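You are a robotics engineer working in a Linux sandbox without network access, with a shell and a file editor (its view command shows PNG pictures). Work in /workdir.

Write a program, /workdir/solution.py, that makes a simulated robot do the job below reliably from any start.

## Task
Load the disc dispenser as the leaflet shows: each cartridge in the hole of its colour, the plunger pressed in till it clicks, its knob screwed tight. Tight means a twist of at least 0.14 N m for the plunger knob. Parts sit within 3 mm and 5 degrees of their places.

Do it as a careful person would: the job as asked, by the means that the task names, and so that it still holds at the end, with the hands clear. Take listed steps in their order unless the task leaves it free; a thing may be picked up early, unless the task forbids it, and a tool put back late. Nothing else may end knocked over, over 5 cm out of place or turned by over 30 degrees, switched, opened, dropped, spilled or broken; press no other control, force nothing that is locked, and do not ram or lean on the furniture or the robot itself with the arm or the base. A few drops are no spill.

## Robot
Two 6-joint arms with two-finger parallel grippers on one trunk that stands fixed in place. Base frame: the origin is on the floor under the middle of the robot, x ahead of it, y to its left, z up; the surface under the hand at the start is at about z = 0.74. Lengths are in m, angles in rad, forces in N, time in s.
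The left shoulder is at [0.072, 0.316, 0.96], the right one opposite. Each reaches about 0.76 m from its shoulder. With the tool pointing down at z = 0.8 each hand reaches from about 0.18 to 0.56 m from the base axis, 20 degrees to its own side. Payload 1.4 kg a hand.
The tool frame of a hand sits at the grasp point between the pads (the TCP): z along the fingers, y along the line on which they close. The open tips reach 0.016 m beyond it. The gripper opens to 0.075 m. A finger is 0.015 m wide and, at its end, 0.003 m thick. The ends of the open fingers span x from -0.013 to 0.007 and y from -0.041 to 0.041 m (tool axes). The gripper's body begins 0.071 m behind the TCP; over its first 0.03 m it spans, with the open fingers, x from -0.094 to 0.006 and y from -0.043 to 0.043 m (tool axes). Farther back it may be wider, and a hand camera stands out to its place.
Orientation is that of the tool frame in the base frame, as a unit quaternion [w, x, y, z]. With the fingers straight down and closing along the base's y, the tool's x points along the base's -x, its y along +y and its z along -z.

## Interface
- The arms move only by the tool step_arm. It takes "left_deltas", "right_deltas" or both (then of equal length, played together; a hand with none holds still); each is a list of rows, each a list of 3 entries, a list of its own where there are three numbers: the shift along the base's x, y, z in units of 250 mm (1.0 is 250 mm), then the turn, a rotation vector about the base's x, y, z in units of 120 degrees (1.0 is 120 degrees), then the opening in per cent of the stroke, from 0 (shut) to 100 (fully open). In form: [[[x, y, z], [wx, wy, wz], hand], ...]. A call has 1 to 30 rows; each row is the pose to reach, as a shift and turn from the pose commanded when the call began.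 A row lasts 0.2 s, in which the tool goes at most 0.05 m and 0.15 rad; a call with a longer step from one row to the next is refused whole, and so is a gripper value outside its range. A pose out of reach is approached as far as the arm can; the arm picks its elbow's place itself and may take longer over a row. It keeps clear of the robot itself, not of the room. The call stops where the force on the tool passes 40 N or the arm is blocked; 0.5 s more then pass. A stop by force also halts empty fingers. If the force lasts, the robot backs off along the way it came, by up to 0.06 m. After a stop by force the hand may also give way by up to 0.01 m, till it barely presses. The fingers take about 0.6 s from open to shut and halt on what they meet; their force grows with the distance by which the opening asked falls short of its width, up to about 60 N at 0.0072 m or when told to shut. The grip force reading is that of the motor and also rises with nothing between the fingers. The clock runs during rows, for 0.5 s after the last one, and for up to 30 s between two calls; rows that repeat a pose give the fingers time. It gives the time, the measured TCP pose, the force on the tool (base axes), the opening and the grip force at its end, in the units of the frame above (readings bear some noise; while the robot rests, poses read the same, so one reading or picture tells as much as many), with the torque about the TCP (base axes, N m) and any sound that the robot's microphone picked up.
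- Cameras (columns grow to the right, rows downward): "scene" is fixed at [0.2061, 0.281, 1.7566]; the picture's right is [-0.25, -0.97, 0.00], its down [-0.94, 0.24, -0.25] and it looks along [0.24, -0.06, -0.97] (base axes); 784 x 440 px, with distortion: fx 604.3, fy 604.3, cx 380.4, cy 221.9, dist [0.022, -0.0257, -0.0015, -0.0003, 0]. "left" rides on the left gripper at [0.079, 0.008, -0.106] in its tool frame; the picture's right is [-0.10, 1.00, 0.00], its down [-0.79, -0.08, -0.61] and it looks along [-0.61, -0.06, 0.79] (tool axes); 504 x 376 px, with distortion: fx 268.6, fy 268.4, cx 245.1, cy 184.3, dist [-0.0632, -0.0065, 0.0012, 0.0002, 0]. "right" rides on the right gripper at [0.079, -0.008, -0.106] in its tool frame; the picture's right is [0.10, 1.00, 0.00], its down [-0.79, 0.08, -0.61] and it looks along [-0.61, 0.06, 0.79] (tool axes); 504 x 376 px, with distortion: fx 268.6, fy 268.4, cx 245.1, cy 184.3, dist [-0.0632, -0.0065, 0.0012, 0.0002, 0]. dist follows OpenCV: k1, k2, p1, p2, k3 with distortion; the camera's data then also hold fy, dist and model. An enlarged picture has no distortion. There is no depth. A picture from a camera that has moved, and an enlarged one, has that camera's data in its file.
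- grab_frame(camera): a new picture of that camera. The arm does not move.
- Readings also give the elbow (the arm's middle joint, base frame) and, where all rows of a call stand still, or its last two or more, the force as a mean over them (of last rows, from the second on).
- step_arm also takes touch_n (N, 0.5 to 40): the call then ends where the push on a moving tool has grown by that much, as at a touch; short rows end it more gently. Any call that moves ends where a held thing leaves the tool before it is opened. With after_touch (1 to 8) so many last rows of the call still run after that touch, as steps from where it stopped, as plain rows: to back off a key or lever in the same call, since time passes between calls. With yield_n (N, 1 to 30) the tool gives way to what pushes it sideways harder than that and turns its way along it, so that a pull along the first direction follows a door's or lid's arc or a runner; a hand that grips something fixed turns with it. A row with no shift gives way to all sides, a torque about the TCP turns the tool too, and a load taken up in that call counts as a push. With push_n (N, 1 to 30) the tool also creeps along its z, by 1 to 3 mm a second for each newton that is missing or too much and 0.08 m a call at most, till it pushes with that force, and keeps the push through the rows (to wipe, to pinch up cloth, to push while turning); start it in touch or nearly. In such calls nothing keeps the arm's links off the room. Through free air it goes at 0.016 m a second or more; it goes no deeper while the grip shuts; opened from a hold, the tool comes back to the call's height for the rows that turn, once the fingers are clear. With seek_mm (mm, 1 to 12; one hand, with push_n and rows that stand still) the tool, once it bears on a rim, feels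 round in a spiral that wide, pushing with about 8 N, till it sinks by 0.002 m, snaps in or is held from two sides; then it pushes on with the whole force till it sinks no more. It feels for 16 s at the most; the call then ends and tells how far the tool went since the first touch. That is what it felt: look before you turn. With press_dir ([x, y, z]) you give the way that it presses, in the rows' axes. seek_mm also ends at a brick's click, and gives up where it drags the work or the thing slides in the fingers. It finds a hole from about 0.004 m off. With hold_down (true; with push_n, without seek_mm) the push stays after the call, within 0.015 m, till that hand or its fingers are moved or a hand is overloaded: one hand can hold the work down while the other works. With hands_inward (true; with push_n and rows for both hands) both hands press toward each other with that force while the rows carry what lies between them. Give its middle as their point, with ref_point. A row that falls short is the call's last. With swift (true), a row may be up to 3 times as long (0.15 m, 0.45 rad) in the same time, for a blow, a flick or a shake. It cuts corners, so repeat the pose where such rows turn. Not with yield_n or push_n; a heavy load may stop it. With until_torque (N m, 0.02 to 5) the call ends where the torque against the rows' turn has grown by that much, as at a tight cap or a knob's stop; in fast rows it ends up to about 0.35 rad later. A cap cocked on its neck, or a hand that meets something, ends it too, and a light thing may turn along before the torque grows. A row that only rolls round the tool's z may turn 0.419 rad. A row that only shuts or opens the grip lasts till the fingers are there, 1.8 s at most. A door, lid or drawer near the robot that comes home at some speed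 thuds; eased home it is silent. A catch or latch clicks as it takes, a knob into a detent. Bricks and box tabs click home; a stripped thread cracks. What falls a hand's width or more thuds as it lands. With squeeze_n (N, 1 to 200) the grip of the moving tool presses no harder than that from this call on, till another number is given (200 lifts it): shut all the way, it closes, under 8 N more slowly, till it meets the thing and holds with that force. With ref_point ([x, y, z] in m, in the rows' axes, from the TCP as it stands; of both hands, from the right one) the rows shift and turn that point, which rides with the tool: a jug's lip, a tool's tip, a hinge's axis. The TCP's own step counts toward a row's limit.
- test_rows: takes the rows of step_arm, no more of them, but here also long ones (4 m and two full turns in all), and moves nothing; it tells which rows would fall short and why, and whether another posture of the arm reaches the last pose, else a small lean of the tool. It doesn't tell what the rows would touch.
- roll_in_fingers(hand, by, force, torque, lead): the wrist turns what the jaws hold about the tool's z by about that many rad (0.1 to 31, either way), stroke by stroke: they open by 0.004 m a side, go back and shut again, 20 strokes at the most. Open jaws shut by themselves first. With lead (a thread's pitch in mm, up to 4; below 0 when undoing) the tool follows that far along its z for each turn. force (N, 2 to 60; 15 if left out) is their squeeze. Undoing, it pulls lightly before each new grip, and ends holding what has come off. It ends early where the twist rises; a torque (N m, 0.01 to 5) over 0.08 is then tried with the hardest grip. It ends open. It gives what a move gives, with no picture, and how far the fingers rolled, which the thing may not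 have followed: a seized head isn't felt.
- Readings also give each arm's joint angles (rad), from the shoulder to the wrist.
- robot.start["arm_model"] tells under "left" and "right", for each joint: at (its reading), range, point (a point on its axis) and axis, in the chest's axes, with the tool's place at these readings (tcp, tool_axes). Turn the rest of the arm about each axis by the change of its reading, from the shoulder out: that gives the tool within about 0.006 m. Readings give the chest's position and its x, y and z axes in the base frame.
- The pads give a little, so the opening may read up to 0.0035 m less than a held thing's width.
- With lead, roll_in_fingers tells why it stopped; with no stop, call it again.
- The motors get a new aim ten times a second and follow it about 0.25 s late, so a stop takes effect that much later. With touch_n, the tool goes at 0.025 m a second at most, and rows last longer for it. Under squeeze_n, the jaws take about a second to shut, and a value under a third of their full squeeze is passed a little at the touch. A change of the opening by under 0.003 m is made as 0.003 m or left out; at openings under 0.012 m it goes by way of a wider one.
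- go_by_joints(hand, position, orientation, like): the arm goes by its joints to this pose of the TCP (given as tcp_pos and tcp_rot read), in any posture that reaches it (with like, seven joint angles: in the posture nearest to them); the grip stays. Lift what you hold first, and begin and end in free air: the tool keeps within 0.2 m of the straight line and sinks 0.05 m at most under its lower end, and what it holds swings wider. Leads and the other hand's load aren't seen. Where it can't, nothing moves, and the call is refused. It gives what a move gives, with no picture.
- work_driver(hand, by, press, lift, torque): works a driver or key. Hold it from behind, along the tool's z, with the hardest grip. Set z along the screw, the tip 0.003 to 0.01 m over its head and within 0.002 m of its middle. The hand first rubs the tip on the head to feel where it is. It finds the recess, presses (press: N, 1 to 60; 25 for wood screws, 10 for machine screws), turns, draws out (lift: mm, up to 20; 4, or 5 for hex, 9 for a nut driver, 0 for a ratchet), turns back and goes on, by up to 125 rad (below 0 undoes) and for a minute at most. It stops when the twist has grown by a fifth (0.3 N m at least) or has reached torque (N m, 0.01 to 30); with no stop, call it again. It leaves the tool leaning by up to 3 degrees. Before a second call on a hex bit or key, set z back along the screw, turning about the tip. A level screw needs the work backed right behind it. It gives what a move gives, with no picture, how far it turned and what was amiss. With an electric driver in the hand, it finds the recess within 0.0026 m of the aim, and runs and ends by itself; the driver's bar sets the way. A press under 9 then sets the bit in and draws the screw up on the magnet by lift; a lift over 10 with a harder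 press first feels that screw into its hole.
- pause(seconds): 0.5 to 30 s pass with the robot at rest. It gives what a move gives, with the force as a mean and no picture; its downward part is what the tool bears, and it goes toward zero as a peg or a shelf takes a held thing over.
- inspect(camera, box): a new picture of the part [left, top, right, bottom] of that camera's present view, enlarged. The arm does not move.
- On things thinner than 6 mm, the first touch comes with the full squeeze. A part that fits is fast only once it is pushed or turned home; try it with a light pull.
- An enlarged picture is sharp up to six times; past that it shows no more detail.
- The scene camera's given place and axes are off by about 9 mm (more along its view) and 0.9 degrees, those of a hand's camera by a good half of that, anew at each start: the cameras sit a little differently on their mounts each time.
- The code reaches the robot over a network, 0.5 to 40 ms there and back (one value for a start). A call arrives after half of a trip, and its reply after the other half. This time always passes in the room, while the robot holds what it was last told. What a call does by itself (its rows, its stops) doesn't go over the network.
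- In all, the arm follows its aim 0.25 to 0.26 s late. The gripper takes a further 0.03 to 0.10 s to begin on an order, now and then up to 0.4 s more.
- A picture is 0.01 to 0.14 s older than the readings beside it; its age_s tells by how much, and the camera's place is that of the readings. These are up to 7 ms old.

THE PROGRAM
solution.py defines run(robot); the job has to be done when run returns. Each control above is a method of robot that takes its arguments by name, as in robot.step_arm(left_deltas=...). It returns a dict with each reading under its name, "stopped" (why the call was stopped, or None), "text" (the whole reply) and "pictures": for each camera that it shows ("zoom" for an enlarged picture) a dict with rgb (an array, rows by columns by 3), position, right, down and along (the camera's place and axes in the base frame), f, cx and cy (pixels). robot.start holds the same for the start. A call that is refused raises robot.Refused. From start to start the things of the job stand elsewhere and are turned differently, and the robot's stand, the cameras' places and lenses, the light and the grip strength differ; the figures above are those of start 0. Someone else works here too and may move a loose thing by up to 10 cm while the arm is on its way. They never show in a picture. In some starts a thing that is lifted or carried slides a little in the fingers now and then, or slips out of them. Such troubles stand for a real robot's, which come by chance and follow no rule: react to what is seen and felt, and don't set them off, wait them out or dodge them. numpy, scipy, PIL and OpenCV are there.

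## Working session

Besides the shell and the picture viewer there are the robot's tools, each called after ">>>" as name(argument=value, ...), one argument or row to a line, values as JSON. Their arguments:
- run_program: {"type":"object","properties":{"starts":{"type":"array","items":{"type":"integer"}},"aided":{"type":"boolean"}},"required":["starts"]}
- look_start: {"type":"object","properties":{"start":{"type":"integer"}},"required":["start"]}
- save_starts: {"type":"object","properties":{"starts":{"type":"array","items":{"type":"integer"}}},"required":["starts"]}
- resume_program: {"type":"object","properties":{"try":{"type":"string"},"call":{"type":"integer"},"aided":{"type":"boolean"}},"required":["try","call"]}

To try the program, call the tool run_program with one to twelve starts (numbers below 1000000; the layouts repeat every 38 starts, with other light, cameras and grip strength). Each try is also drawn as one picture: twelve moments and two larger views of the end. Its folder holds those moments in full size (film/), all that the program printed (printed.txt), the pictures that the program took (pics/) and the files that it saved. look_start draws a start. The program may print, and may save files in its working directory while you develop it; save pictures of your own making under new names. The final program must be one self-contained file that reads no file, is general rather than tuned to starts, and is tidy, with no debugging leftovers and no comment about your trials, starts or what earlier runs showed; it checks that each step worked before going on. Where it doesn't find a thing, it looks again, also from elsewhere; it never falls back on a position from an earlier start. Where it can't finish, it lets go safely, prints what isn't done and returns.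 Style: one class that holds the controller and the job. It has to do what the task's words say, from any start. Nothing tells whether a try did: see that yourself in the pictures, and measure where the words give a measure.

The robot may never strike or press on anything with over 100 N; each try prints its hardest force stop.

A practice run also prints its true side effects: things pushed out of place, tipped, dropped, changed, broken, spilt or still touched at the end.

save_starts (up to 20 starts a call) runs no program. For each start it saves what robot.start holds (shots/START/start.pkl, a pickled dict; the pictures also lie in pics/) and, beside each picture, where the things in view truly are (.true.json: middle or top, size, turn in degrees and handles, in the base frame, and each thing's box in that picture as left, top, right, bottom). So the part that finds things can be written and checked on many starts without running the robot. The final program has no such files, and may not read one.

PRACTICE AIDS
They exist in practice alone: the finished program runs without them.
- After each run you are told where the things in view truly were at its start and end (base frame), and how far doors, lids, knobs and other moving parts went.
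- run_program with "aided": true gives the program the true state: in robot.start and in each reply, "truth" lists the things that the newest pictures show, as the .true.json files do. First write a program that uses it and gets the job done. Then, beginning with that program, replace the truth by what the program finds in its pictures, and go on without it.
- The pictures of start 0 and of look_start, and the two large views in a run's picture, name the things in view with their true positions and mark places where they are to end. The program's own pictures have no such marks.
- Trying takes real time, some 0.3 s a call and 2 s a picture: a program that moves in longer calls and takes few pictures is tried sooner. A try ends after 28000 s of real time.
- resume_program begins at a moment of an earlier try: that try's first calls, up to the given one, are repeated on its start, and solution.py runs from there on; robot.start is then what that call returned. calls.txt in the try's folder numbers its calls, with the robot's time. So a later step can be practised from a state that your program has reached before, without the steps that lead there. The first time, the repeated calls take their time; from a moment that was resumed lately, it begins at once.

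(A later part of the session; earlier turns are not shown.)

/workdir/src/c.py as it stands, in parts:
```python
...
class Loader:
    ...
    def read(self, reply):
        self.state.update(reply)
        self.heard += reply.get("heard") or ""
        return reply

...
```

```bash
cd /workdir && ls runs/021_start0 && tail -n 60 runs/021_start0/say.txt
```

```text
calls.txt
film
film.png
log.pkl
pics
printed.txt
say.txt
solution.py
texts.txt
 326   placed -0.2
 326 plunger plan 1.0 left 45
 339   gripped 0 [ 0.9 -1.2 -0.6] 0.0204
 344   lifted top [-17.5  -0.3 -11.1] lean [ 0.9 -0.5] #410
 350   over top [-17.4  -0.1 -11.2] lean [ 0.5 -0.1] #412
 354     trim 0 [ 3.6 -2.7 -3.4] [ 5.7 -3.7  3. ] top [-17.5  -0.1 -11.2] lean [ 0.9 -0.3] #416
 356     trim 1 [-2.9  0.5 -6.4] [-1.  -0.4 -0.4] top [-17.3  -0.1 -11.3] lean [-0.6  0.5] #418
 358     trim 2 [-2.6  1.5 -6.3] [-0.9  0.6 -0.5] top [-17.2  -0.1 -11.3] lean [-0.6  0.7] #420
 360     trim 3 [-2.2  1.3 -6.3] [-0.3  0.4 -0.2] top [-17.3  -0.2 -11.3] lean [-0.4  0.5] #422
 361   dived 0.3 8.0 [0.2 0.2 7.7] top [-17.5  -0.1 -11.2] lean [ 1.6 -0.4] #424
 364   sunk 26.5 top [-17.7  -0.1 -11.1] lean [0.5 0. ] #426
 366   sunk 7.4 top [-17.9  -0.1 -10.9] lean [ 0.6 -0.1] #428
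 374     REPLY 392 {'stopped': 'stopped in row 5 (left hand): the arm was blocked; the commanded pose is now the measured one', 'heard': 'snap'}
 378   pressed 21 snap
 383   placed 0.2
 383 knob plan 4.1 right 35
 405   gripped 0 [-1.3 -0.5  0.2] 0.039
 411   lifted top [-6.4  0.1 -4.6] lean [1.8 0.3] #440
 420   over top [-6.4  0.1 -4.7] lean [ 0.  -0.2] #446
 424     trim 0 [-0.5  1.9 -1.9] [-0.3  2.1  0.5] top [-6.4  0.1 -4.7] lean [-0.3 -0.3] #452
 427     trim 1 [-0.5  1.4 -7.8] [0.1 2.1 0.6] top [-6.4  0.1 -4.7] lean [-0. -0.] #455
 428     trim 2 [ 0.2  0.8 -7.9] [0.8 1.5 0.7] top [-6.4  0.1 -4.7] lean [ 0.2 -0.2] #458
 430     trim 3 [ 0.6 -0.3 -8.1] [1.3 0.4 0.5] top [-6.4  0.1 -4.6] lean [ 0.6 -0.2] #461
 432     trim 4 [ 0.5 -0.5 -8.2] [1.1 0.2 0.4] top [-6.4  0.1 -4.6] lean [ 0.3 -0.4] #464
 434     trim 5 [-0.7  0.3 -8.3] [-0.   1.   0.3] top [-6.5  0.1 -4.5] lean [0.5 0.3] #467
 436   dived 0.3 8.0 [-0.3 -0.1  5.8] top [-6.   0.1 -4.5] lean [-0.1 -0.4] #470
 442   placed 5.6
 442 strokes left 2.6 15.0
 465   gripped 2 [-0.3 -0.3  2.6] 0.0389
 465   body [0.4099 0.1267 0.8254] 90.9
 488   stroke [0.07, 0.03, 0.07, 0.05, 0.1, 0.07, 0.07, 0.09, 0.04, 0.02, 0.04] call 474
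 503   gripped 1 [-2.7  0.9  0.2] 0.0386
 503   body [0.4096 0.132  0.826 ] 86.5
 526   stroke [0.04, 0.05, 0.05, 0.11, 0.06, 0.15, 0.07, 0.09, 0.08, 0.08, 0.03] call 494
 541   gripped 1 [-1.8  2.2  0.2] 0.0389
 541   body [0.4082 0.1358 0.8259] 81.1
 564   stroke [0.06, 0.08, 0.08, 0.08, 0.06, 0.13, 0.11, 0.12, 0.1, 0.08, 0.05] call 514
 579   gripped 1 [-1.1  1.5 -0.7] 0.0386
 579   body [0.4073 0.1389 0.8255] 77.8
 602   stroke [0.07, 0.12, 0.11, 0.05, 0.07, 0.02, 0.08, 0.13, 0.11, 0.03, 0.01] call 534
 617   gripped 1 [-1.6  1.1  0.4] 0.0387
 617   body [0.4058 0.1412 0.8262] 73.3
 640   stroke [0.06, -0.01, 0.09, 0.08, 0.03, 0.04, 0.09, 0.04, 0.08, 0.08, 0.09] call 554
 656   gripped 1 [-1.2 -1.5  1. ] 0.0386
 656   body [0.4038 0.1436 0.8257] 69.0
 678   stroke [0.03, 0.06, 0.09, 0.06, 0.06, 0.05, 0.09, 0.11, 0.11, 0.08, 0.04] call 574
 694   gripped 1 [ 1.  -0.4  0.8] 0.0389
 694   body [0.4028 0.1457 0.8256] 66.2
 716   stroke [0.07, 0.1, 0.1, 0.06, 0.04, 0.1, 0.11, 0.07, 0.12, 0.07, 0.06] call 594
 730   gripped 0 [-1.7  0.6 -1.1] 0.0386
 730   body [0.401  0.1458 0.8248] 63.4
 753   stroke [0.09, 0.03, 0.09, 0.03, 0.12, 0.06, 0.07, 0.08, 0.06, 0.11, 0.04] call 612
 766   gripped 0 [-1.1  1.6 -0.8] 0.0387
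 766   body [0.4011 0.1474 0.8255] 61.3
 789   stroke [0.03, 0.09, 0.09, 0.08, 0.08, 0.07, 0.04, 0.08, 0.03, 0.11, 0.05] call 630
 802   gripped 0 [-1.1  1.2 -0.1] 0.0386
 802   body [0.4005 0.1486 0.8255] 59.3
 818   tight [0.08, 0.09, 0.15, 0.13, 0.14, 0.19, 0.25]
 823   placed 0.6
 827 end real 1180 cpu 43 {'left': (array([  8.,  -8.,  28., -13., -14.,  -6.]), array([10., 21., 15., 16., 26., 11.])), 'right': (array([-1., -1., -4., -2.,  1.,  3.]), array([ 7., 22., 14., 18.,  9., 13.]))}
```

```bash
cd /workdir && for s in 1 5 6 8 9 12 18 29 30; do echo "== $s"; grep -n -A40 "^ *[0-9]* strokes" runs/021_start$s/say.txt | grep -E "strokes|stroke|tight|body|placed|end" | cut -c1-200; done
```

```text
== 1
95: 459 strokes right 1.6 45.0
97- 472   body [ 0.5806 -0.0539  0.8266] 135.3
98- 488   stroke [0.09, 0.14, 0.1, 0.13, 0.03, 0.05, 0.08] call 438
100- 500   body [ 0.58   -0.0535  0.8253] 135.1
101- 516   stroke [0.04, 0.08, 0.09, 0.1, 0.07, 0.03, -0.01] call 452
103- 534   body [ 0.5807 -0.0529  0.8259] 135.2
104- 550   stroke [0.05, 0.08, 0.02, 0.1, 0.06, 0.09, 0.01] call 472
106- 567   body [ 0.5802 -0.0519  0.8268] 135.3
107- 584   stroke [0.07, 0.1, 0.04, 0.04, 0.09, 0.1, 0.02] call 492
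109- 596   body [ 0.5807 -0.0536  0.8265] 134.8
110- 612   stroke [0.05, 0.09, 0.07, 0.04, 0.03, 0.05, 0.0] call 506
112- 624   body [ 0.5805 -0.054   0.826 ] 134.8
113- 640   stroke [0.04, 0.08, 0.08, 0.1, 0.09, 0.05, 0.0] call 520
115- 654   body [ 0.5805 -0.0539  0.8253] 134.7
116- 670   stroke [0.08, 0.03, 0.04, 0.08, 0.04, 0.07, 0.05] call 536
118- 682   body [ 0.5801 -0.0521  0.8258] 134.9
119- 698   stroke [0.02, 0.05, 0.04, 0.07, 0.05, 0.09, 0.01] call 550
121- 710   body [ 0.5805 -0.0532  0.8266] 134.8
122- 726   stroke [0.05, 0.07, 0.03, 0.09, 0.03, 0.05, 0.1] call 564
124- 738   body [ 0.58   -0.052   0.8261] 134.9
125- 755   stroke [0.01, 0.07, 0.11, 0.09, 0.04, 0.07, 0.08] call 578
127- 766   body [ 0.58   -0.0523  0.8266] 134.9
128- 783   stroke [0.08, 0.09, 0.04, 0.11, 0.1, 0.07, 0.05] call 592
130- 794   body [ 0.5802 -0.053   0.8259] 134.8
131- 811   stroke [0.07, 0.03, 0.09, 0.02, 0.12, 0.06, 0.09] call 606
133- 822   body [ 0.5802 -0.0528  0.8258] 134.8
134- 839   stroke [0.11, 0.09, 0.09, 0.06, 0.07, 0.03, 0.02] call 620
== 5
99: 437 strokes left 2.6 15.0
101- 459   body [0.4275 0.047  0.8249] -36.8
102- 481   stroke [0.07, 0.05, 0.08, 0.07, 0.07, 0.06, 0.09, 0.07, 0.06, 0.06, 0.09] call 445
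104- 496   body [0.4257 0.0464 0.8245] -37.9
105- 518   stroke [0.03, 0.07, 0.08, 0.1, 0.09, 0.06, 0.09, 0.1, 0.06, 0.1, 0.04] call 465
107- 531   body [0.4269 0.0466 0.825 ] -38.0
108- 554   stroke [0.08, 0.08, 0.08, 0.08, 0.05, 0.11, 0.06, 0.08, 0.01, 0.07, 0.02] call 483
110- 566   body [0.4268 0.0465 0.8249] -38.7
111- 589   stroke [0.12, 0.08, 0.05, 0.11, 0.11, 0.06, 0.08, 0.12, 0.09, 0.06, 0.06] call 501
113- 602   body [0.4268 0.0466 0.8249] -38.8
114- 624   stroke [0.04, 0.08, 0.07, 0.07, 0.06, 0.09, 0.08, 0.06, 0.07, 0.07, 0.05] call 519
116- 637   body [0.4265 0.0463 0.8245] -39.0
117- 660   stroke [0.06, 0.06, 0.06, 0.09, 0.05, 0.04, 0.04, 0.07, 0.09, 0.03, 0.04] call 537
119- 672   body [0.4272 0.0465 0.825 ] -39.0
120- 694   stroke [0.08, 0.03, 0.08, 0.11, 0.11, 0.06, 0.08, 0.03, 0.04, 0.08, 0.1] call 555
122- 707   body [0.4271 0.047  0.8251] -39.1
123- 730   stroke [0.06, 0.02, 0.03, 0.07, 0.07, 0.07, 0.05, 0.07, 0.05, 0.1, 0.07] call 573
125- 742   body [0.4269 0.048  0.8251] -39.1
126- 765   stroke [0.07, 0.11, 0.1, 0.06, 0.05, 0.06, 0.04, 0.08, 0.09, 0.08, 0.06] call 591
128- 778   body [0.4269 0.0473 0.825 ] -39.5
129- 800   tight [0.08, 0.09, 0.1, 0.07, 0.1, 0.08, 0.05, 0.05, 0.16, 0.3, 0.21]
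130- 806   placed 0.6
131- 810 end real 1080 cpu 36 {'left': (array([-2.,  0., -6.,  2.,  4.,  1.]), array([ 5., 24., 16., 10.,  9., 10.])), 'right': (array([-2., -2., -4., -2., -1.,  1.]), array([ 7., 18., 12., 14., 11., 
== 6
87: 417 strokes right 2.6 15.0
89- 431   body [ 0.4473 -0.0411  0.825 ] -147.4
90- 454   stroke [0.15, 0.11, 0.07, 0.05, 0.11, 0.04, 0.08, 0.12, 0.13, 0.08, 0.07] call 410
92- 468   body [ 0.4484 -0.0421  0.8254] -147.6
93- 491   stroke [0.1, 0.07, 0.07, 0.06, 0.1, 0.08, 0.12, 0.13, 0.03, 0.08, 0.08] call 429
95- 507   body [ 0.4481 -0.0418  0.8252] -147.6
96- 530   stroke [0.08, 0.08, 0.09, 0.12, 0.1, 0.07, 0.04, 0.07, 0.06, 0.08, 0.02] call 450
98- 546   body [ 0.4475 -0.0404  0.8256] -147.5
99- 569   stroke [0.07, 0.06, 0.08, 0.08, 0.06, 0.12, 0.08, 0.06, 0.06, 0.05, 0.1] call 471
101- 582   body [ 0.4476 -0.0415  0.8251] -147.7
102- 605   stroke [0.07, 0.13, 0.08, 0.11, 0.07, 0.07, 0.09, 0.1, 0.08, 0.04, 0.12] call 489
104- 618   body [ 0.447 -0.041  0.825] -147.5
105- 641   stroke [0.04, 0.1, 0.03, 0.06, 0.08, 0.05, 0.09, 0.06, 0.05, 0.09, 0.03] call 507
107- 654   body [ 0.4485 -0.0416  0.8256] -147.7
108- 677   stroke [0.09, 0.1, 0.06, 0.08, 0.08, 0.05, 0.09, 0.08, 0.11, 0.05, 0.06] call 525
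110- 691   body [ 0.4474 -0.0414  0.8247] -147.7
111- 714   stroke [0.08, 0.11, 0.1, 0.1, 0.09, 0.05, 0.1, 0.08, 0.08, 0.11, 0.12] call 544
113- 728   body [ 0.4473 -0.0403  0.8254] -147.6
114- 751   stroke [0.09, 0.11, 0.09, 0.09, 0.1, 0.1, 0.06, 0.07, 0.08, 0.09, 0.06] call 563
116- 765   body [ 0.4472 -0.0408  0.8252] -147.7
117- 788   tight [0.1, 0.04, 0.09, 0.1, 0.08, 0.09, 0.12, 0.09, 0.21, 0.3, 0.58]
118- 794   placed 0.5
119- 800 end real 1055 cpu 29 {'left': (array([-1.,  2., -4., -0., -0., -1.]), array([ 6., 21., 14., 14., 12., 12.])), 'right': (array([ 1., -2., -0.,  0., -1.,  0.]), array([ 6., 27., 12.,  8., 11., 
== 8
92: 461 strokes right 1.8 35.0
94- 475   body [ 0.5433 -0.0731  0.8263] 4.3
95- 494   stroke [0.07, 0.08, 0.1, 0.06, 0.12, 0.11, 0.07, 0.06] call 433
97- 508   body [ 0.5439 -0.0731  0.8271] 4.2
98- 526   stroke [0.07, 0.06, 0.09, 0.1, 0.09, 0.09, 0.11, 0.05] call 450
100- 538   body [ 0.5434 -0.074   0.8259] 4.1
101- 556   stroke [0.08, 0.05, 0.12, 0.05, 0.1, 0.06, 0.09, 0.08] call 465
103- 568   body [ 0.5443 -0.0741  0.827 ] 4.1
104- 586   stroke [0.05, 0.08, 0.08, 0.07, 0.07, 0.11, 0.08, 0.04] call 480
106- 598   body [ 0.5434 -0.0736  0.8264] 4.1
107- 616   stroke [0.08, 0.09, 0.09, 0.09, 0.08, 0.12, 0.13, 0.05] call 495
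109- 628   body [ 0.5432 -0.0733  0.826 ] 4.1
110- 645   stroke [0.05, 0.09, 0.09, 0.09, 0.1, 0.09, 0.06, 0.09] call 510
112- 657   body [ 0.5436 -0.0742  0.8264] 4.0
113- 675   stroke [0.06, 0.11, 0.06, 0.11, 0.08, 0.12, 0.12, 0.08] call 525
115- 688   body [ 0.5431 -0.0726  0.8264] 4.1
116- 707   stroke [0.03, 0.09, 0.13, 0.05, 0.07, 0.09, 0.06, 0.06] call 542
118- 719   body [ 0.5442 -0.0745  0.8262] 3.9
119- 737   stroke [0.03, 0.08, 0.07, 0.07, 0.09, 0.13, 0.11, 0.05] call 557
121- 749   body [ 0.5434 -0.0743  0.8253] 3.9
122- 767   stroke [0.07, 0.08, 0.07, 0.07, 0.05, 0.06, 0.09, 0.07] call 572
124- 779   body [ 0.5437 -0.0741  0.8263] 4.0
125- 796   stroke [0.07, 0.09, 0.04, 0.11, 0.11, 0.03, 0.06, 0.07] call 587
127- 808   body [ 0.544  -0.0738  0.8268] 3.8
128- 826   stroke [0.07, 0.11, 0.1, 0.12, 0.08, 0.09, 0.05, 0.11] call 602
130- 838   body [ 0.5438 -0.0742  0.8262] 3.7
131- 856   stroke [0.09, 0.08, 0.06, 0.1, 0.1, 0.07, 0.08, 0.02] call 617
== 9
103: 459 strokes right 2.6 15.0
105- 470   body [ 0.4106 -0.0819  0.8249] -51.6
106- 493   stroke [0.06, 0.11, 0.06, 0.12, 0.07, 0.06, 0.05, 0.05, 0.01, 0.01, 0.05] call 453
108- 511   body [ 0.4109 -0.0814  0.825 ] -52.0
109- 534   stroke [0.06, 0.09, 0.05, 0.09, 0.09, 0.05, 0.08, 0.1, 0.08, 0.07, 0.05] call 477
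111- 547   body [ 0.4123 -0.0828  0.8257] -52.3
112- 570   stroke [0.12, 0.13, 0.12, 0.07, 0.09, 0.06, 0.08, 0.08, 0.06, 0.07, 0.03] call 495
114- 582   body [ 0.4117 -0.0826  0.8251] -52.8
115- 605   stroke [0.08, 0.14, 0.07, 0.11, 0.06, 0.1, 0.07, 0.08, 0.08, 0.08, 0.0] call 513
117- 618   body [ 0.4109 -0.0828  0.8246] -53.0
118- 641   stroke [0.06, 0.09, 0.06, 0.11, 0.1, 0.09, 0.1, 0.06, 0.1, 0.09, 0.09] call 531
120- 653   body [ 0.4114 -0.0823  0.8252] -53.0
121- 676   stroke [0.08, 0.08, 0.07, 0.09, 0.06, 0.05, 0.05, 0.08, 0.04, 0.09, 0.09] call 549
123- 689   body [ 0.411  -0.0823  0.8249] -53.0
124- 712   stroke [0.05, 0.1, 0.07, 0.05, 0.08, 0.04, 0.07, 0.12, 0.1, 0.08, 0.06] call 567
126- 725   body [ 0.4112 -0.0824  0.825 ] -53.1
127- 748   stroke [0.08, 0.07, 0.03, 0.08, 0.06, 0.1, 0.08, 0.11, 0.04, 0.09, 0.1] call 585
129- 760   body [ 0.4115 -0.0827  0.8254] -53.2
130- 783   stroke [0.07, 0.08, 0.1, 0.13, 0.06, 0.07, 0.07, 0.07, 0.1, 0.08, 0.04] call 603
132- 796   body [ 0.4113 -0.0829  0.8253] -53.1
133- 819   tight [0.02, 0.08, 0.09, 0.06, 0.11, 0.05, 0.06, 0.08, 0.2, 0.26, 0.59]
134- 824   placed 0.6
135- 829 end real 1124 cpu 34 {'left': (array([-1.,  2., -7.,  1., -0., -2.]), array([ 5., 20., 13., 14., 11., 12.])), 'right': (array([ 2., -3., -3., -1.,  1.,  0.]), array([ 6., 22., 16.,  9., 10., 
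== 12
95: 427 strokes left 1.6 35.0
97- 440   body [ 0.511  -0.009   0.8272] -165.8
98- 456   stroke [0.1, 0.08, 0.1, 0.12, 0.1, 0.07, 0.02] call 426
100- 468   body [ 0.5115 -0.0089  0.8272] -165.9
101- 484   stroke [0.08, 0.08, 0.05, 0.08, 0.07, 0.12, 0.05] call 440
103- 497   body [ 0.5114 -0.0083  0.8262] -165.8
104- 514   stroke [0.07, 0.11, 0.11, 0.04, 0.1, 0.03, 0.08] call 456
106- 525   body [ 0.5117 -0.0083  0.8271] -165.8
107- 542   stroke [0.08, 0.15, 0.08, 0.07, 0.07, 0.09, 0.09] call 470
109- 553   body [ 0.5104 -0.009   0.8257] -166.0
110- 570   stroke [0.06, 0.12, 0.08, 0.09, 0.06, 0.11, 0.08] call 484
112- 581   body [ 0.5109 -0.0085  0.8265] -166.0
113- 597   stroke [0.07, 0.09, 0.05, 0.07, 0.1, 0.06, 0.04] call 498
115- 609   body [ 0.511  -0.0089  0.8266] -166.2
116- 625   stroke [0.06, 0.09, 0.07, 0.08, 0.09, 0.12, 0.08] call 512
118- 637   body [ 0.5115 -0.0086  0.8267] -166.1
119- 653   stroke [0.05, 0.1, 0.12, 0.1, 0.04, 0.1, 0.04] call 526
121- 666   body [ 0.5125 -0.0067  0.8269] -166.0
122- 682   stroke [0.07, 0.07, 0.11, 0.1, 0.03, 0.08, 0.06] call 542
124- 694   body [ 0.5125 -0.0068  0.8274] -166.0
125- 710   stroke [0.08, 0.11, 0.08, 0.08, 0.04, 0.04, 0.11] call 556
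127- 727   body [ 0.5118 -0.007   0.8266] -166.1
128- 743   stroke [0.06, 0.09, 0.12, 0.05, 0.12, 0.06, 0.12] call 576
130- 755   body [ 0.5118 -0.0078  0.827 ] -166.1
131- 771   stroke [0.09, 0.12, 0.08, 0.1, 0.09, 0.07, 0.05] call 590
133- 788   body [ 0.5114 -0.0082  0.8263] -166.2
134- 804   stroke [0.02, 0.09, 0.12, 0.12, 0.11, 0.09, 0.12] call 610
== 18
102: 459 strokes left 2.0 40.0
104- 486   body [0.5378 0.1005 0.8263] 63.5
105- 505   stroke [0.11, 0.09, 0.11, 0.08, 0.1, 0.04, 0.08, 0.07, 0.05] call 495
107- 519   body [0.5369 0.0977 0.8267] 62.8
108- 538   stroke [0.05, 0.08, 0.1, 0.06, 0.05, 0.06, 0.1, 0.09, 0.06] call 513
110- 554   body [0.5371 0.0979 0.8271] 62.6
111- 573   stroke [0.1, 0.11, 0.13, 0.08, 0.06, 0.07, 0.11, 0.08, 0.07] call 533
113- 587   body [0.5374 0.0994 0.8274] 62.3
114- 606   stroke [0.08, 0.04, 0.02, 0.07, 0.1, 0.12, 0.12, 0.04, 0.09] call 551
116- 618   body [0.5375 0.0998 0.8263] 62.1
117- 637   stroke [0.09, 0.09, 0.05, 0.09, 0.09, 0.08, 0.08, 0.06, 0.04] call 567
119- 649   body [0.5369 0.0984 0.8271] 61.9
120- 668   stroke [0.09, 0.1, 0.08, 0.08, 0.06, 0.11, 0.07, 0.09, 0.08] call 583
122- 680   body [0.538  0.1021 0.8264] 61.8
123- 699   stroke [0.09, 0.07, 0.09, 0.1, 0.09, 0.07, 0.06, 0.12, 0.06] call 599
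125- 713   body [0.5373 0.099  0.8269] 61.2
126- 732   stroke [0.14, 0.06, 0.13, 0.06, 0.1, 0.06, 0.06, 0.07, 0.09] call 617
128- 744   body [0.5381 0.1013 0.827 ] 61.1
129- 763   stroke [0.09, 0.07, 0.11, 0.06, 0.1, 0.1, 0.1, 0.09, 0.08] call 633
131- 777   body [0.5373 0.0997 0.8265] 61.0
132- 796   stroke [0.08, 0.05, 0.12, 0.09, 0.06, 0.07, 0.02, 0.1, 0.05] call 651
134- 808   body [0.5377 0.1018 0.826 ] 60.8
135- 827   stroke [0.07, 0.11, 0.06, 0.15, 0.07, 0.11, 0.06, 0.05, 0.07] call 667
137- 841   body [0.5373 0.1003 0.8257] 60.3
138- 860   stroke [0.06, 0.09, 0.1, 0.1, 0.07, 0.12, 0.08, 0.05, 0.07] call 685
140- 872   body [0.5369 0.1005 0.8256] 60.0
141- 882   tight [0.14, 0.28, 0.35, 0.49]
142- 887   placed 0.7
== 29
98: 458 strokes right 1.4 45.0
100- 474   body [ 0.5739 -0.0116  0.8269] 46.7
101- 488   stroke [0.07, 0.12, 0.09, 0.05, 0.09, 0.06] call 443
103- 502   body [ 0.5751 -0.0149  0.8269] 46.3
104- 516   stroke [0.09, 0.07, 0.07, 0.04, 0.08, 0.08] call 458
106- 530   body [ 0.5757 -0.0144  0.8277] 46.4
107- 544   stroke [0.08, 0.08, 0.05, 0.14, 0.08, 0.07] call 473
109- 556   body [ 0.5752 -0.0142  0.8274] 46.4
110- 571   stroke [0.09, 0.05, 0.09, 0.1, 0.1, 0.06] call 486
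112- 584   body [ 0.5739 -0.0118  0.8264] 46.5
113- 599   stroke [0.07, 0.06, 0.09, 0.05, 0.07, 0.05] call 501
115- 610   body [ 0.5745 -0.0131  0.8264] 46.4
116- 625   stroke [0.08, 0.1, 0.1, 0.14, 0.08, 0.1] call 514
118- 636   body [ 0.5752 -0.0137  0.8276] 46.3
119- 651   stroke [0.01, 0.06, 0.11, 0.08, 0.11, 0.07] call 527
121- 664   body [ 0.5737 -0.0121  0.8267] 46.4
122- 679   stroke [0.03, 0.1, 0.07, 0.04, 0.09, 0.07] call 542
124- 690   body [ 0.5745 -0.0131  0.8268] 46.3
125- 704   stroke [0.03, 0.08, 0.04, 0.06, 0.08, 0.07] call 555
127- 718   body [ 0.5751 -0.0151  0.8264] 46.1
128- 732   stroke [0.12, 0.09, 0.06, 0.09, 0.07, -0.01] call 570
130- 744   body [ 0.5747 -0.0144  0.8264] 46.2
131- 758   stroke [0.08, 0.11, 0.08, 0.12, 0.1, 0.07] call 583
133- 770   body [ 0.5753 -0.0144  0.8268] 46.2
134- 785   stroke [0.06, 0.03, 0.03, 0.06, 0.06, 0.11] call 596
136- 796   body [ 0.5753 -0.0137  0.8279] 46.2
137- 811   stroke [0.11, 0.1, 0.06, 0.12, 0.06, 0.04] call 609
== 30
103: 462 strokes left 1.8 40.0
105- 485   body [0.5747 0.0982 0.8272] -65.2
106- 504   stroke [0.11, 0.06, 0.1, 0.1, 0.1, 0.07, 0.11, 0.06] call 506
108- 521   body [0.5741 0.0975 0.8269] -65.2
109- 539   stroke [0.07, 0.14, 0.08, 0.12, 0.09, 0.09, 0.11, 0.06] call 527
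111- 553   body [0.5747 0.0985 0.8264] -65.2
112- 571   stroke [0.13, 0.13, 0.09, 0.08, 0.11, 0.09, 0.07, 0.04] call 544
114- 584   body [0.5742 0.0986 0.8259] -65.1
115- 602   stroke [0.04, 0.09, 0.1, 0.09, 0.07, 0.13, 0.06, 0.12] call 559
117- 614   body [0.5751 0.0979 0.8267] -65.2
118- 632   stroke [0.09, 0.05, 0.1, 0.09, 0.08, 0.1, 0.12, 0.03] call 574
120- 645   body [0.5746 0.0987 0.8257] -65.1
121- 663   stroke [0.06, 0.11, 0.09, 0.11, 0.05, 0.05, 0.1, 0.08] call 589
123- 677   body [0.5746 0.0984 0.826 ] -65.3
124- 696   stroke [0.13, 0.07, 0.11, 0.14, 0.06, 0.1, 0.11, 0.13] call 606
126- 708   body [0.5745 0.0983 0.8258] -65.2
127- 726   stroke [0.08, 0.06, 0.12, 0.09, 0.07, 0.12, 0.05, 0.1] call 621
129- 739   body [0.5741 0.0984 0.8254] -65.2
130- 757   stroke [0.01, 0.09, 0.11, 0.09, 0.11, 0.1, 0.11, 0.11] call 636
132- 771   body [0.573  0.096  0.8254] -65.6
133- 790   stroke [0.04, 0.09, 0.12, 0.1, 0.09, 0.08, 0.08, 0.06] call 653
135- 802   body [0.5739 0.0983 0.8253] -65.3
136- 820   stroke [0.08, 0.09, 0.06, 0.08, 0.09, 0.13, 0.07, 0.06] call 668
138- 832   body [0.5756 0.0986 0.8275] -65.2
139- 850   stroke [0.07, 0.07, 0.13, 0.09, 0.05, 0.09, 0.11, 0.05] call 683
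141- 863   body [0.5751 0.0987 0.8264] -65.2
142- 881   stroke [0.08, 0.09, 0.12, 0.09, 0.09, 0.09, 0.09, 0.08] call 698
```

```bash
cd /workdir && python3 - <<'E'
import re
t=open('runs/021_start0/texts.txt').read().split('## ')
for b in t:
    if not b: continue
    n=int(b.split()[0])
    if 385<=n<=396: print('##',b[:1500])
E
```

```text
## 387 step_arm {'left_deltas': 5}
clock: 367.8
left_tcp_pos: [0.413, 0.1197, 0.8864]
left_tcp_rot: [0.388, 0.219, 0.889, -0.103]
left_wrist_force: [1.8, -1.5, 3.0]
left_mean force: [1.54, -1.05, 2.78]
left_moment: [-0.04, -0.05, 0.01]
left_width: 0.0204
left_finger_force: 60.1
left_joint angles: [0.461, 0.079, 0.0, 2.328, -0.091, 1.543, -0.009]
left_elbow: [0.0961, 0.282, 1.223]
right_tcp_pos: [0.2372, -0.4408, 0.9908]
right_tcp_rot: [0.059, -0.013, 0.997, 0.048]
right_wrist_force: [-0.1, 0.5, -1.1]
right_mean force: [-0.09, 0.05, -0.05]
right_moment: [0.0, 0.02, -0.01]
right_width: 0.075
right_finger_force: 0.0
right_joint angles: [-0.658, -0.073, 0.0, 1.84, 1.342, 1.421, -0.684]
right_elbow: [0.0609, -0.3001, 1.2231]
left joints allow a turn about the tool's z of: [2.094, -2.094]
chest position: [-0.0001, -0.0002, 0.9599]
chest axes: [[1.0, 0.0, -0.0001], [0.0, 1.0, 0.0], [0.0001, 0.0, 1.0]]

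## 388 step_arm {'left_deltas': 5}
clock: 369.3
left_tcp_pos: [0.4125, 0.1198, 0.8823]
left_tcp_rot: [0.385, 0.219, 0.891, -0.102]
left_wrist_force: [4.0, -2.4, 4.5]
left_mean force: [3.29, -2.1, 3.33]
left_moment: [-0.13, -0.14, 0.01]
left_width: 0.0204
left_finger_force: 60.4
left_joint angles: [0.461, 0.089, 0.0, 2.33, -0.096, 1.541, -0.009]
left_elbow: [0.0989, 0.281, 1.223]
right_tcp_pos: [0.2372, -0.4408, 0.9908]
right_tcp_rot: [0.059, -0.013, 0.997, 0.048]
right_wrist_force: [0.4, 0.5, 0.5]
right_mean force: [0.01, 0.25, 0.02]
right_moment: [0.02, 0.02, 0.0]
right_width: 0.075
right_finger_force: 0.1
right_joint angles: [-0.658, -0.073, 0.0, 1.84, 1.342, 1.421, -0.684]
right_elbow: [0.0609, -0.3001, 1.2231]
left joints allow a turn about the tool's z of: [2.094, -2.094]
chest position: [0.0, -0.0002, 0.9599]
chest axes: [[1.0, 0.0, -0.0001], [0.0, 1.0, 0.0001], [0.0001, -0.0001, 1.0]]

## 389 step_arm {'left_deltas': 5}
clock: 370.8
left_tcp_pos: [0.4119, 0.1199, 0.8775]
left_tcp_rot: [0.38, 0.22, 0.893, -0.102]
left_wrist_force: [2.2, -1.9, 7.9]
left_mean force: [1.87, -1.09, 7.24]
left_moment: [-0.02, -0.13, 0.04]
left_width: 0.0204
left_finger_force: 60.7
left_joint angles: [0.461, 0.101, 0.0, 2.332, -0.099, 1.539, -0.009]
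left_elbow: [0.1019, 0.279, 1.2229]
right_tcp_pos: [0.2372, -0.4408, 0.9908]
right_tcp_rot: [0.059, -0.013, 0.997, 0.048]
right_wrist_force: [-1.1, -0.3, -0.6]
right_mean force: [0.07, -0.01, -0.06]
right_moment: [0.02, 0.02, -0.03]
right_width: 0.075
right_finger_force: 0.0
right_joint angles: [-0.658, -0.073, 0.0, 1.84, 1.342, 1.421, -0.684]
right_elbow: [0.0609, -0.3001, 1.2231]
left joints allow a turn about the tool's z of: [2.094, -2.094]
chest position: [-0.0002, -0.0002, 0.9599]
chest axes: [[1.0, 0.0, 0.0001], [0.0, 1.0, 0.0001], [-0.0001, -0.0001, 1.0]]

## 390 step_arm {'left_deltas': 5}
clock: 372.3
left_tcp_pos: [0.4105, 0.1196, 0.8762]
left_tcp_rot: [0.377, 0.22, 0.894, -0.102]
left_wrist_force: [1.0, -0.7, 11.4]
left_mean force: [0.84, -0.62, 11.25]
left_moment: [-0.03, -0.09, 0.02]
left_width: 0.0204
left_finger_force: 60.6
left_joint angles: [0.463, 0.105, 0.0, 2.334, -0.098, 1.539, -0.007]
left_elbow: [0.1019, 0.279, 1.2229]
right_tcp_pos: [0.2372, -0.4408, 0.9908]
right_tcp_rot: [0.059, -0.013, 0.997, 0.048]
right_wrist_force: [-0.4, 0.1, -0.2]
right_mean force: [0.17, -0.07, -0.11]
right_moment: [0.0, -0.01, 0.02]
right_width: 0.075
right_finger_force: 0.0
right_joint angles: [-0.658, -0.073, 0.0, 1.84, 1.342, 1.421, -0.684]
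right_elbow: [0.0609, -0.3001, 1.2231]
left joints allow a turn about the tool's z of: [2.094, -2.094]
chest position: [-0.0002, -0.0003, 0.9599]
chest axes: [[1.0, 0.0, 0.0001], [0.0, 1.0, 0.0001], [-0.0001, -0.0001, 1.0]]

## 391 step_arm {'left_deltas': 5}
clock: 373.9
left_tcp_pos: [0.4102, 0.12, 0.8751]
left_tcp_rot: [0.376, 0.22, 0.894, -0.103]
left_wrist_force: [-0.8, 0.8, 15.3]
left_mean force: [-0.64, -0.4, 14.83]
left_moment: [0.02, -0.11, 0.04]
left_width: 0.0204
left_finger_force: 60.3
left_joint angles: [0.461, 0.106, 0.0, 2.334, -0.098, 1.538, -0.007]
left_elbow: [0.1031, 0.2791, 1.2229]
right_tcp_pos: [0.2372, -0.4408, 0.9908]
right_tcp_rot: [0.059, -0.013, 0.997, 0.048]
right_wrist_force: [-0.1, 0.2, 0.2]
right_mean force: [-0.02, -0.06, 0.1]
right_moment: [-0.04, 0.03, 0.02]
right_width: 0.075
right_finger_force: 0.1
right_joint angles: [-0.658, -0.073, 0.0, 1.84, 1.342, 1.421, -0.684]
right_elbow: [0.0609, -0.3001, 1.2231]
left joints allow a turn about the tool's z of: [2.094, -2.094]
chest position: [-0.0003, -0.0003, 0.9599]
chest axes: [[1.0, 0.0, 0.0002], [0.0, 1.0, 0.0001], [-0.0002, -0.0001, 1.0]]

## 392 step_arm {'left_deltas': 5}
clock: 375.9
left_tcp_pos: [0.4144, 0.1187, 0.8793]
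left_tcp_rot: [0.385, 0.22, 0.891, -0.103]
left_wrist_force: [0.6, 0.6, 2.5]
left_mean force: [0.03, -0.74, 16.76]
left_moment: [0.2, 0.02, 0.04]
left_width: 0.0204
left_finger_force: 59.8
left_joint angles: [0.463, 0.105, 0.0, 2.328, -0.11, 1.541, -0.01]
left_elbow: [0.1031, 0.2791, 1.2229]
right_tcp_pos: [0.2372, -0.4408, 0.9908]
right_tcp_rot: [0.059, -0.013, 0.997, 0.048]
right_wrist_force: [-0.1, 0.0, -0.4]
right_mean force: [-0.09, -0.2, 0.07]
right_moment: [0.01, 0.01, 0.0]
right_width: 0.075
right_finger_force: 0.1
right_joint angles: [-0.658, -0.073, 0.0, 1.84, 1.342, 1.421, -0.684]
right_elbow: [0.0609, -0.3001, 1.2231]
left joints allow a turn about the tool's z of: [2.094, -2.094]
chest position: [-0.0002, -0.0002, 0.9599]
chest axes: [[1.0, 0.0, 0.0001], [0.0, 1.0, 0.0], [-0.0001, 0.0, 1.0]]
heard: snap
stops so far: 1
stopped in row 5 (left hand): the arm was blocked; the commanded pose is now the measured one

## 393 pause {'seconds': 2}
clock: 378.4
left_tcp_pos: [0.4145, 0.1186, 0.8796]
left_tcp_rot: [0.385, 0.22, 0.891, -0.103]
left_wrist_force: [0.0, -0.3, 1.8]
left_mean force: [0.33, -0.34, 2.33]
left_moment: [0.11, 0.03, -0.02]
left_width: 0.0204
left_finger_force: 59.8
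left_joint angles: [0.463, 0.105, 0.0, 2.328, -0.11, 1.541, -0.01]
left_elbow: [0.1031, 0.2791, 1.2229]
right_tcp_pos: [0.2372, -0.4408, 0.9908]
right_tcp_rot: [0.059, -0.013, 0.997, 0.048]
right_wrist_force: [0.3, -0.2, -0.6]
right_mean force: [0.18, -0.17, 0.04]
right_moment: [0.02, 0.04, 0.02]
right_width: 0.075
right_finger_force: 0.1
right_joint angles: [-0.658, -0.073, 0.0, 1.84, 1.342, 1.421, -0.684]
right_elbow: [0.0609, -0.3001, 1.2231]
chest position: [-0.0001, -0.0002, 0.9599]
chest axes: [[1.0, 0.0, 0.0], [0.0, 1.0, 0.0], [0.0, 0.0, 1.0]]
stops so far: 1

## 394 step_arm {'left_deltas': 5}
clock: 379.9
left_tcp_pos: [0.4149, 0.1182, 0.88]
left_tcp_rot: [0.386, 0.221, 0.89, -0.103]
left_wrist_force: [-0.6, 0.4, 0.0]
left_mean force: [-0.85, -0.27, 0.41]
left_moment: [0.12, 0.05, 0.05]
left_width: 0.0204
left_finger_force: 59.5
left_joint angles: [0.463, 0.105, 0.0, 2.328, -0.112, 1.541, -0.012]
left_elbow: [0.1021, 0.2791, 1.2231]
right_tcp_pos: [0.2372, -0.4408, 0.9908]
right_tcp_rot: [0.059, -0.013, 0.997, 0.048]
right_wrist_force: [0.1, -1.1, 0.9]
right_mean force: [0.39, 0.04, 0.23]
right_moment: [0.01, 0.0, -0.02]
right_width: 0.075
right_finger_force: 0.0
right_joint angles: [-0.658, -0.073, 0.0, 1.84, 1.342, 1.421, -0.684]
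right_elbow: [0.0609, -0.3001, 1.2231]
left joints allow a turn about the tool's z of: [2.094, -2.094]
chest position: [-0.0001, -0.0002, 0.9599]
chest axes: [[1.0, 0.0, 0.0], [0.0, 1.0, 0.0], [0.0, 0.0, 1.0]]
stops so far: 1

## 395 step_arm {'left_deltas': 3}
clock: 381.3
left_tcp_pos: [0.4181, 0.1167, 0.8829]
left_tcp_rot: [0.395, 0.22, 0.886, -0.104]
left_wrist_force: [-0.2, -0.3, -0.4]
left_mean force: [-0.37, -0.16, -0.45]
left_moment: [0.04, 0.1, 0.0]
left_width: 0.0364
left_finger_force: 0.0
left_joint angles: [0.463, 0.103, 0.0, 2.328, -0.131, 1.541, -0.012]
left_elbow: [0.1021, 0.2791, 1.2231]
right_tcp_pos: [0.2372, -0.4408, 0.9908]
right_tcp_rot: [0.059, -0.013, 0.997, 0.048]
right_wrist_force: [-0.4, -0.8, 0.2]
right_mean force: [0.24, 0.07, 0.08]
right_moment: [0.0, 0.01, 0.01]
right_width: 0.075
right_finger_force: 0.1
right_joint angles: [-0.658, -0.073, 0.0, 1.84, 1.342, 1.421, -0.684]
right_elbow: [0.0609, -0.3001, 1.2231]
left joints allow a turn about the tool's z of: [2.094, -2.094]
chest position: [-0.0001, -0.0002, 0.9599]
chest axes: [[1.0, 0.0, 0.0], [0.0, 1.0, 0.0], [0.0, 0.0, 1.0]]
stops so far: 1

## 396 step_arm {'left_deltas': 8}
clock: 383.4
left_tcp_pos: [0.4256, 0.1131, 0.9276]
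left_tcp_rot: [0.415, 0.219, 0.876, -0.109]
left_wrist_force: [0.3, -0.3, -1.6]
left_moment: [-0.06, 0.0, 0.05]
left_width: 0.0364
left_finger_force: 0.0
left_joint angles: [0.461, 0.021, 0.0, 2.243, -0.009, 1.539, -0.012]
left_elbow: [0.0832, 0.2891, 1.224]
right_tcp_pos: [0.2372, -0.4408, 0.9908]
right_tcp_rot: [0.059, -0.013, 0.997, 0.048]
right_wrist_force: [0.5, -0.3, 0.0]
right_moment: [-0.02, -0.01, -0.02]
right_width: 0.075
right_finger_force: 0.1
right_joint angles: [-0.658, -0.073, 0.0, 1.84, 1.342, 1.421, -0.684]
right_elbow: [0.0609, -0.3001, 1.2231]
left joints allow a turn about the tool's z of: [2.094, -2.094]
chest position: [-0.0001, -0.0002, 0.9599]
chest axes: [[1.0, 0.0, 0.0], [0.0, 1.0, 0.0], [0.0, 0.0, 1.0]]
stops so far: 1
```

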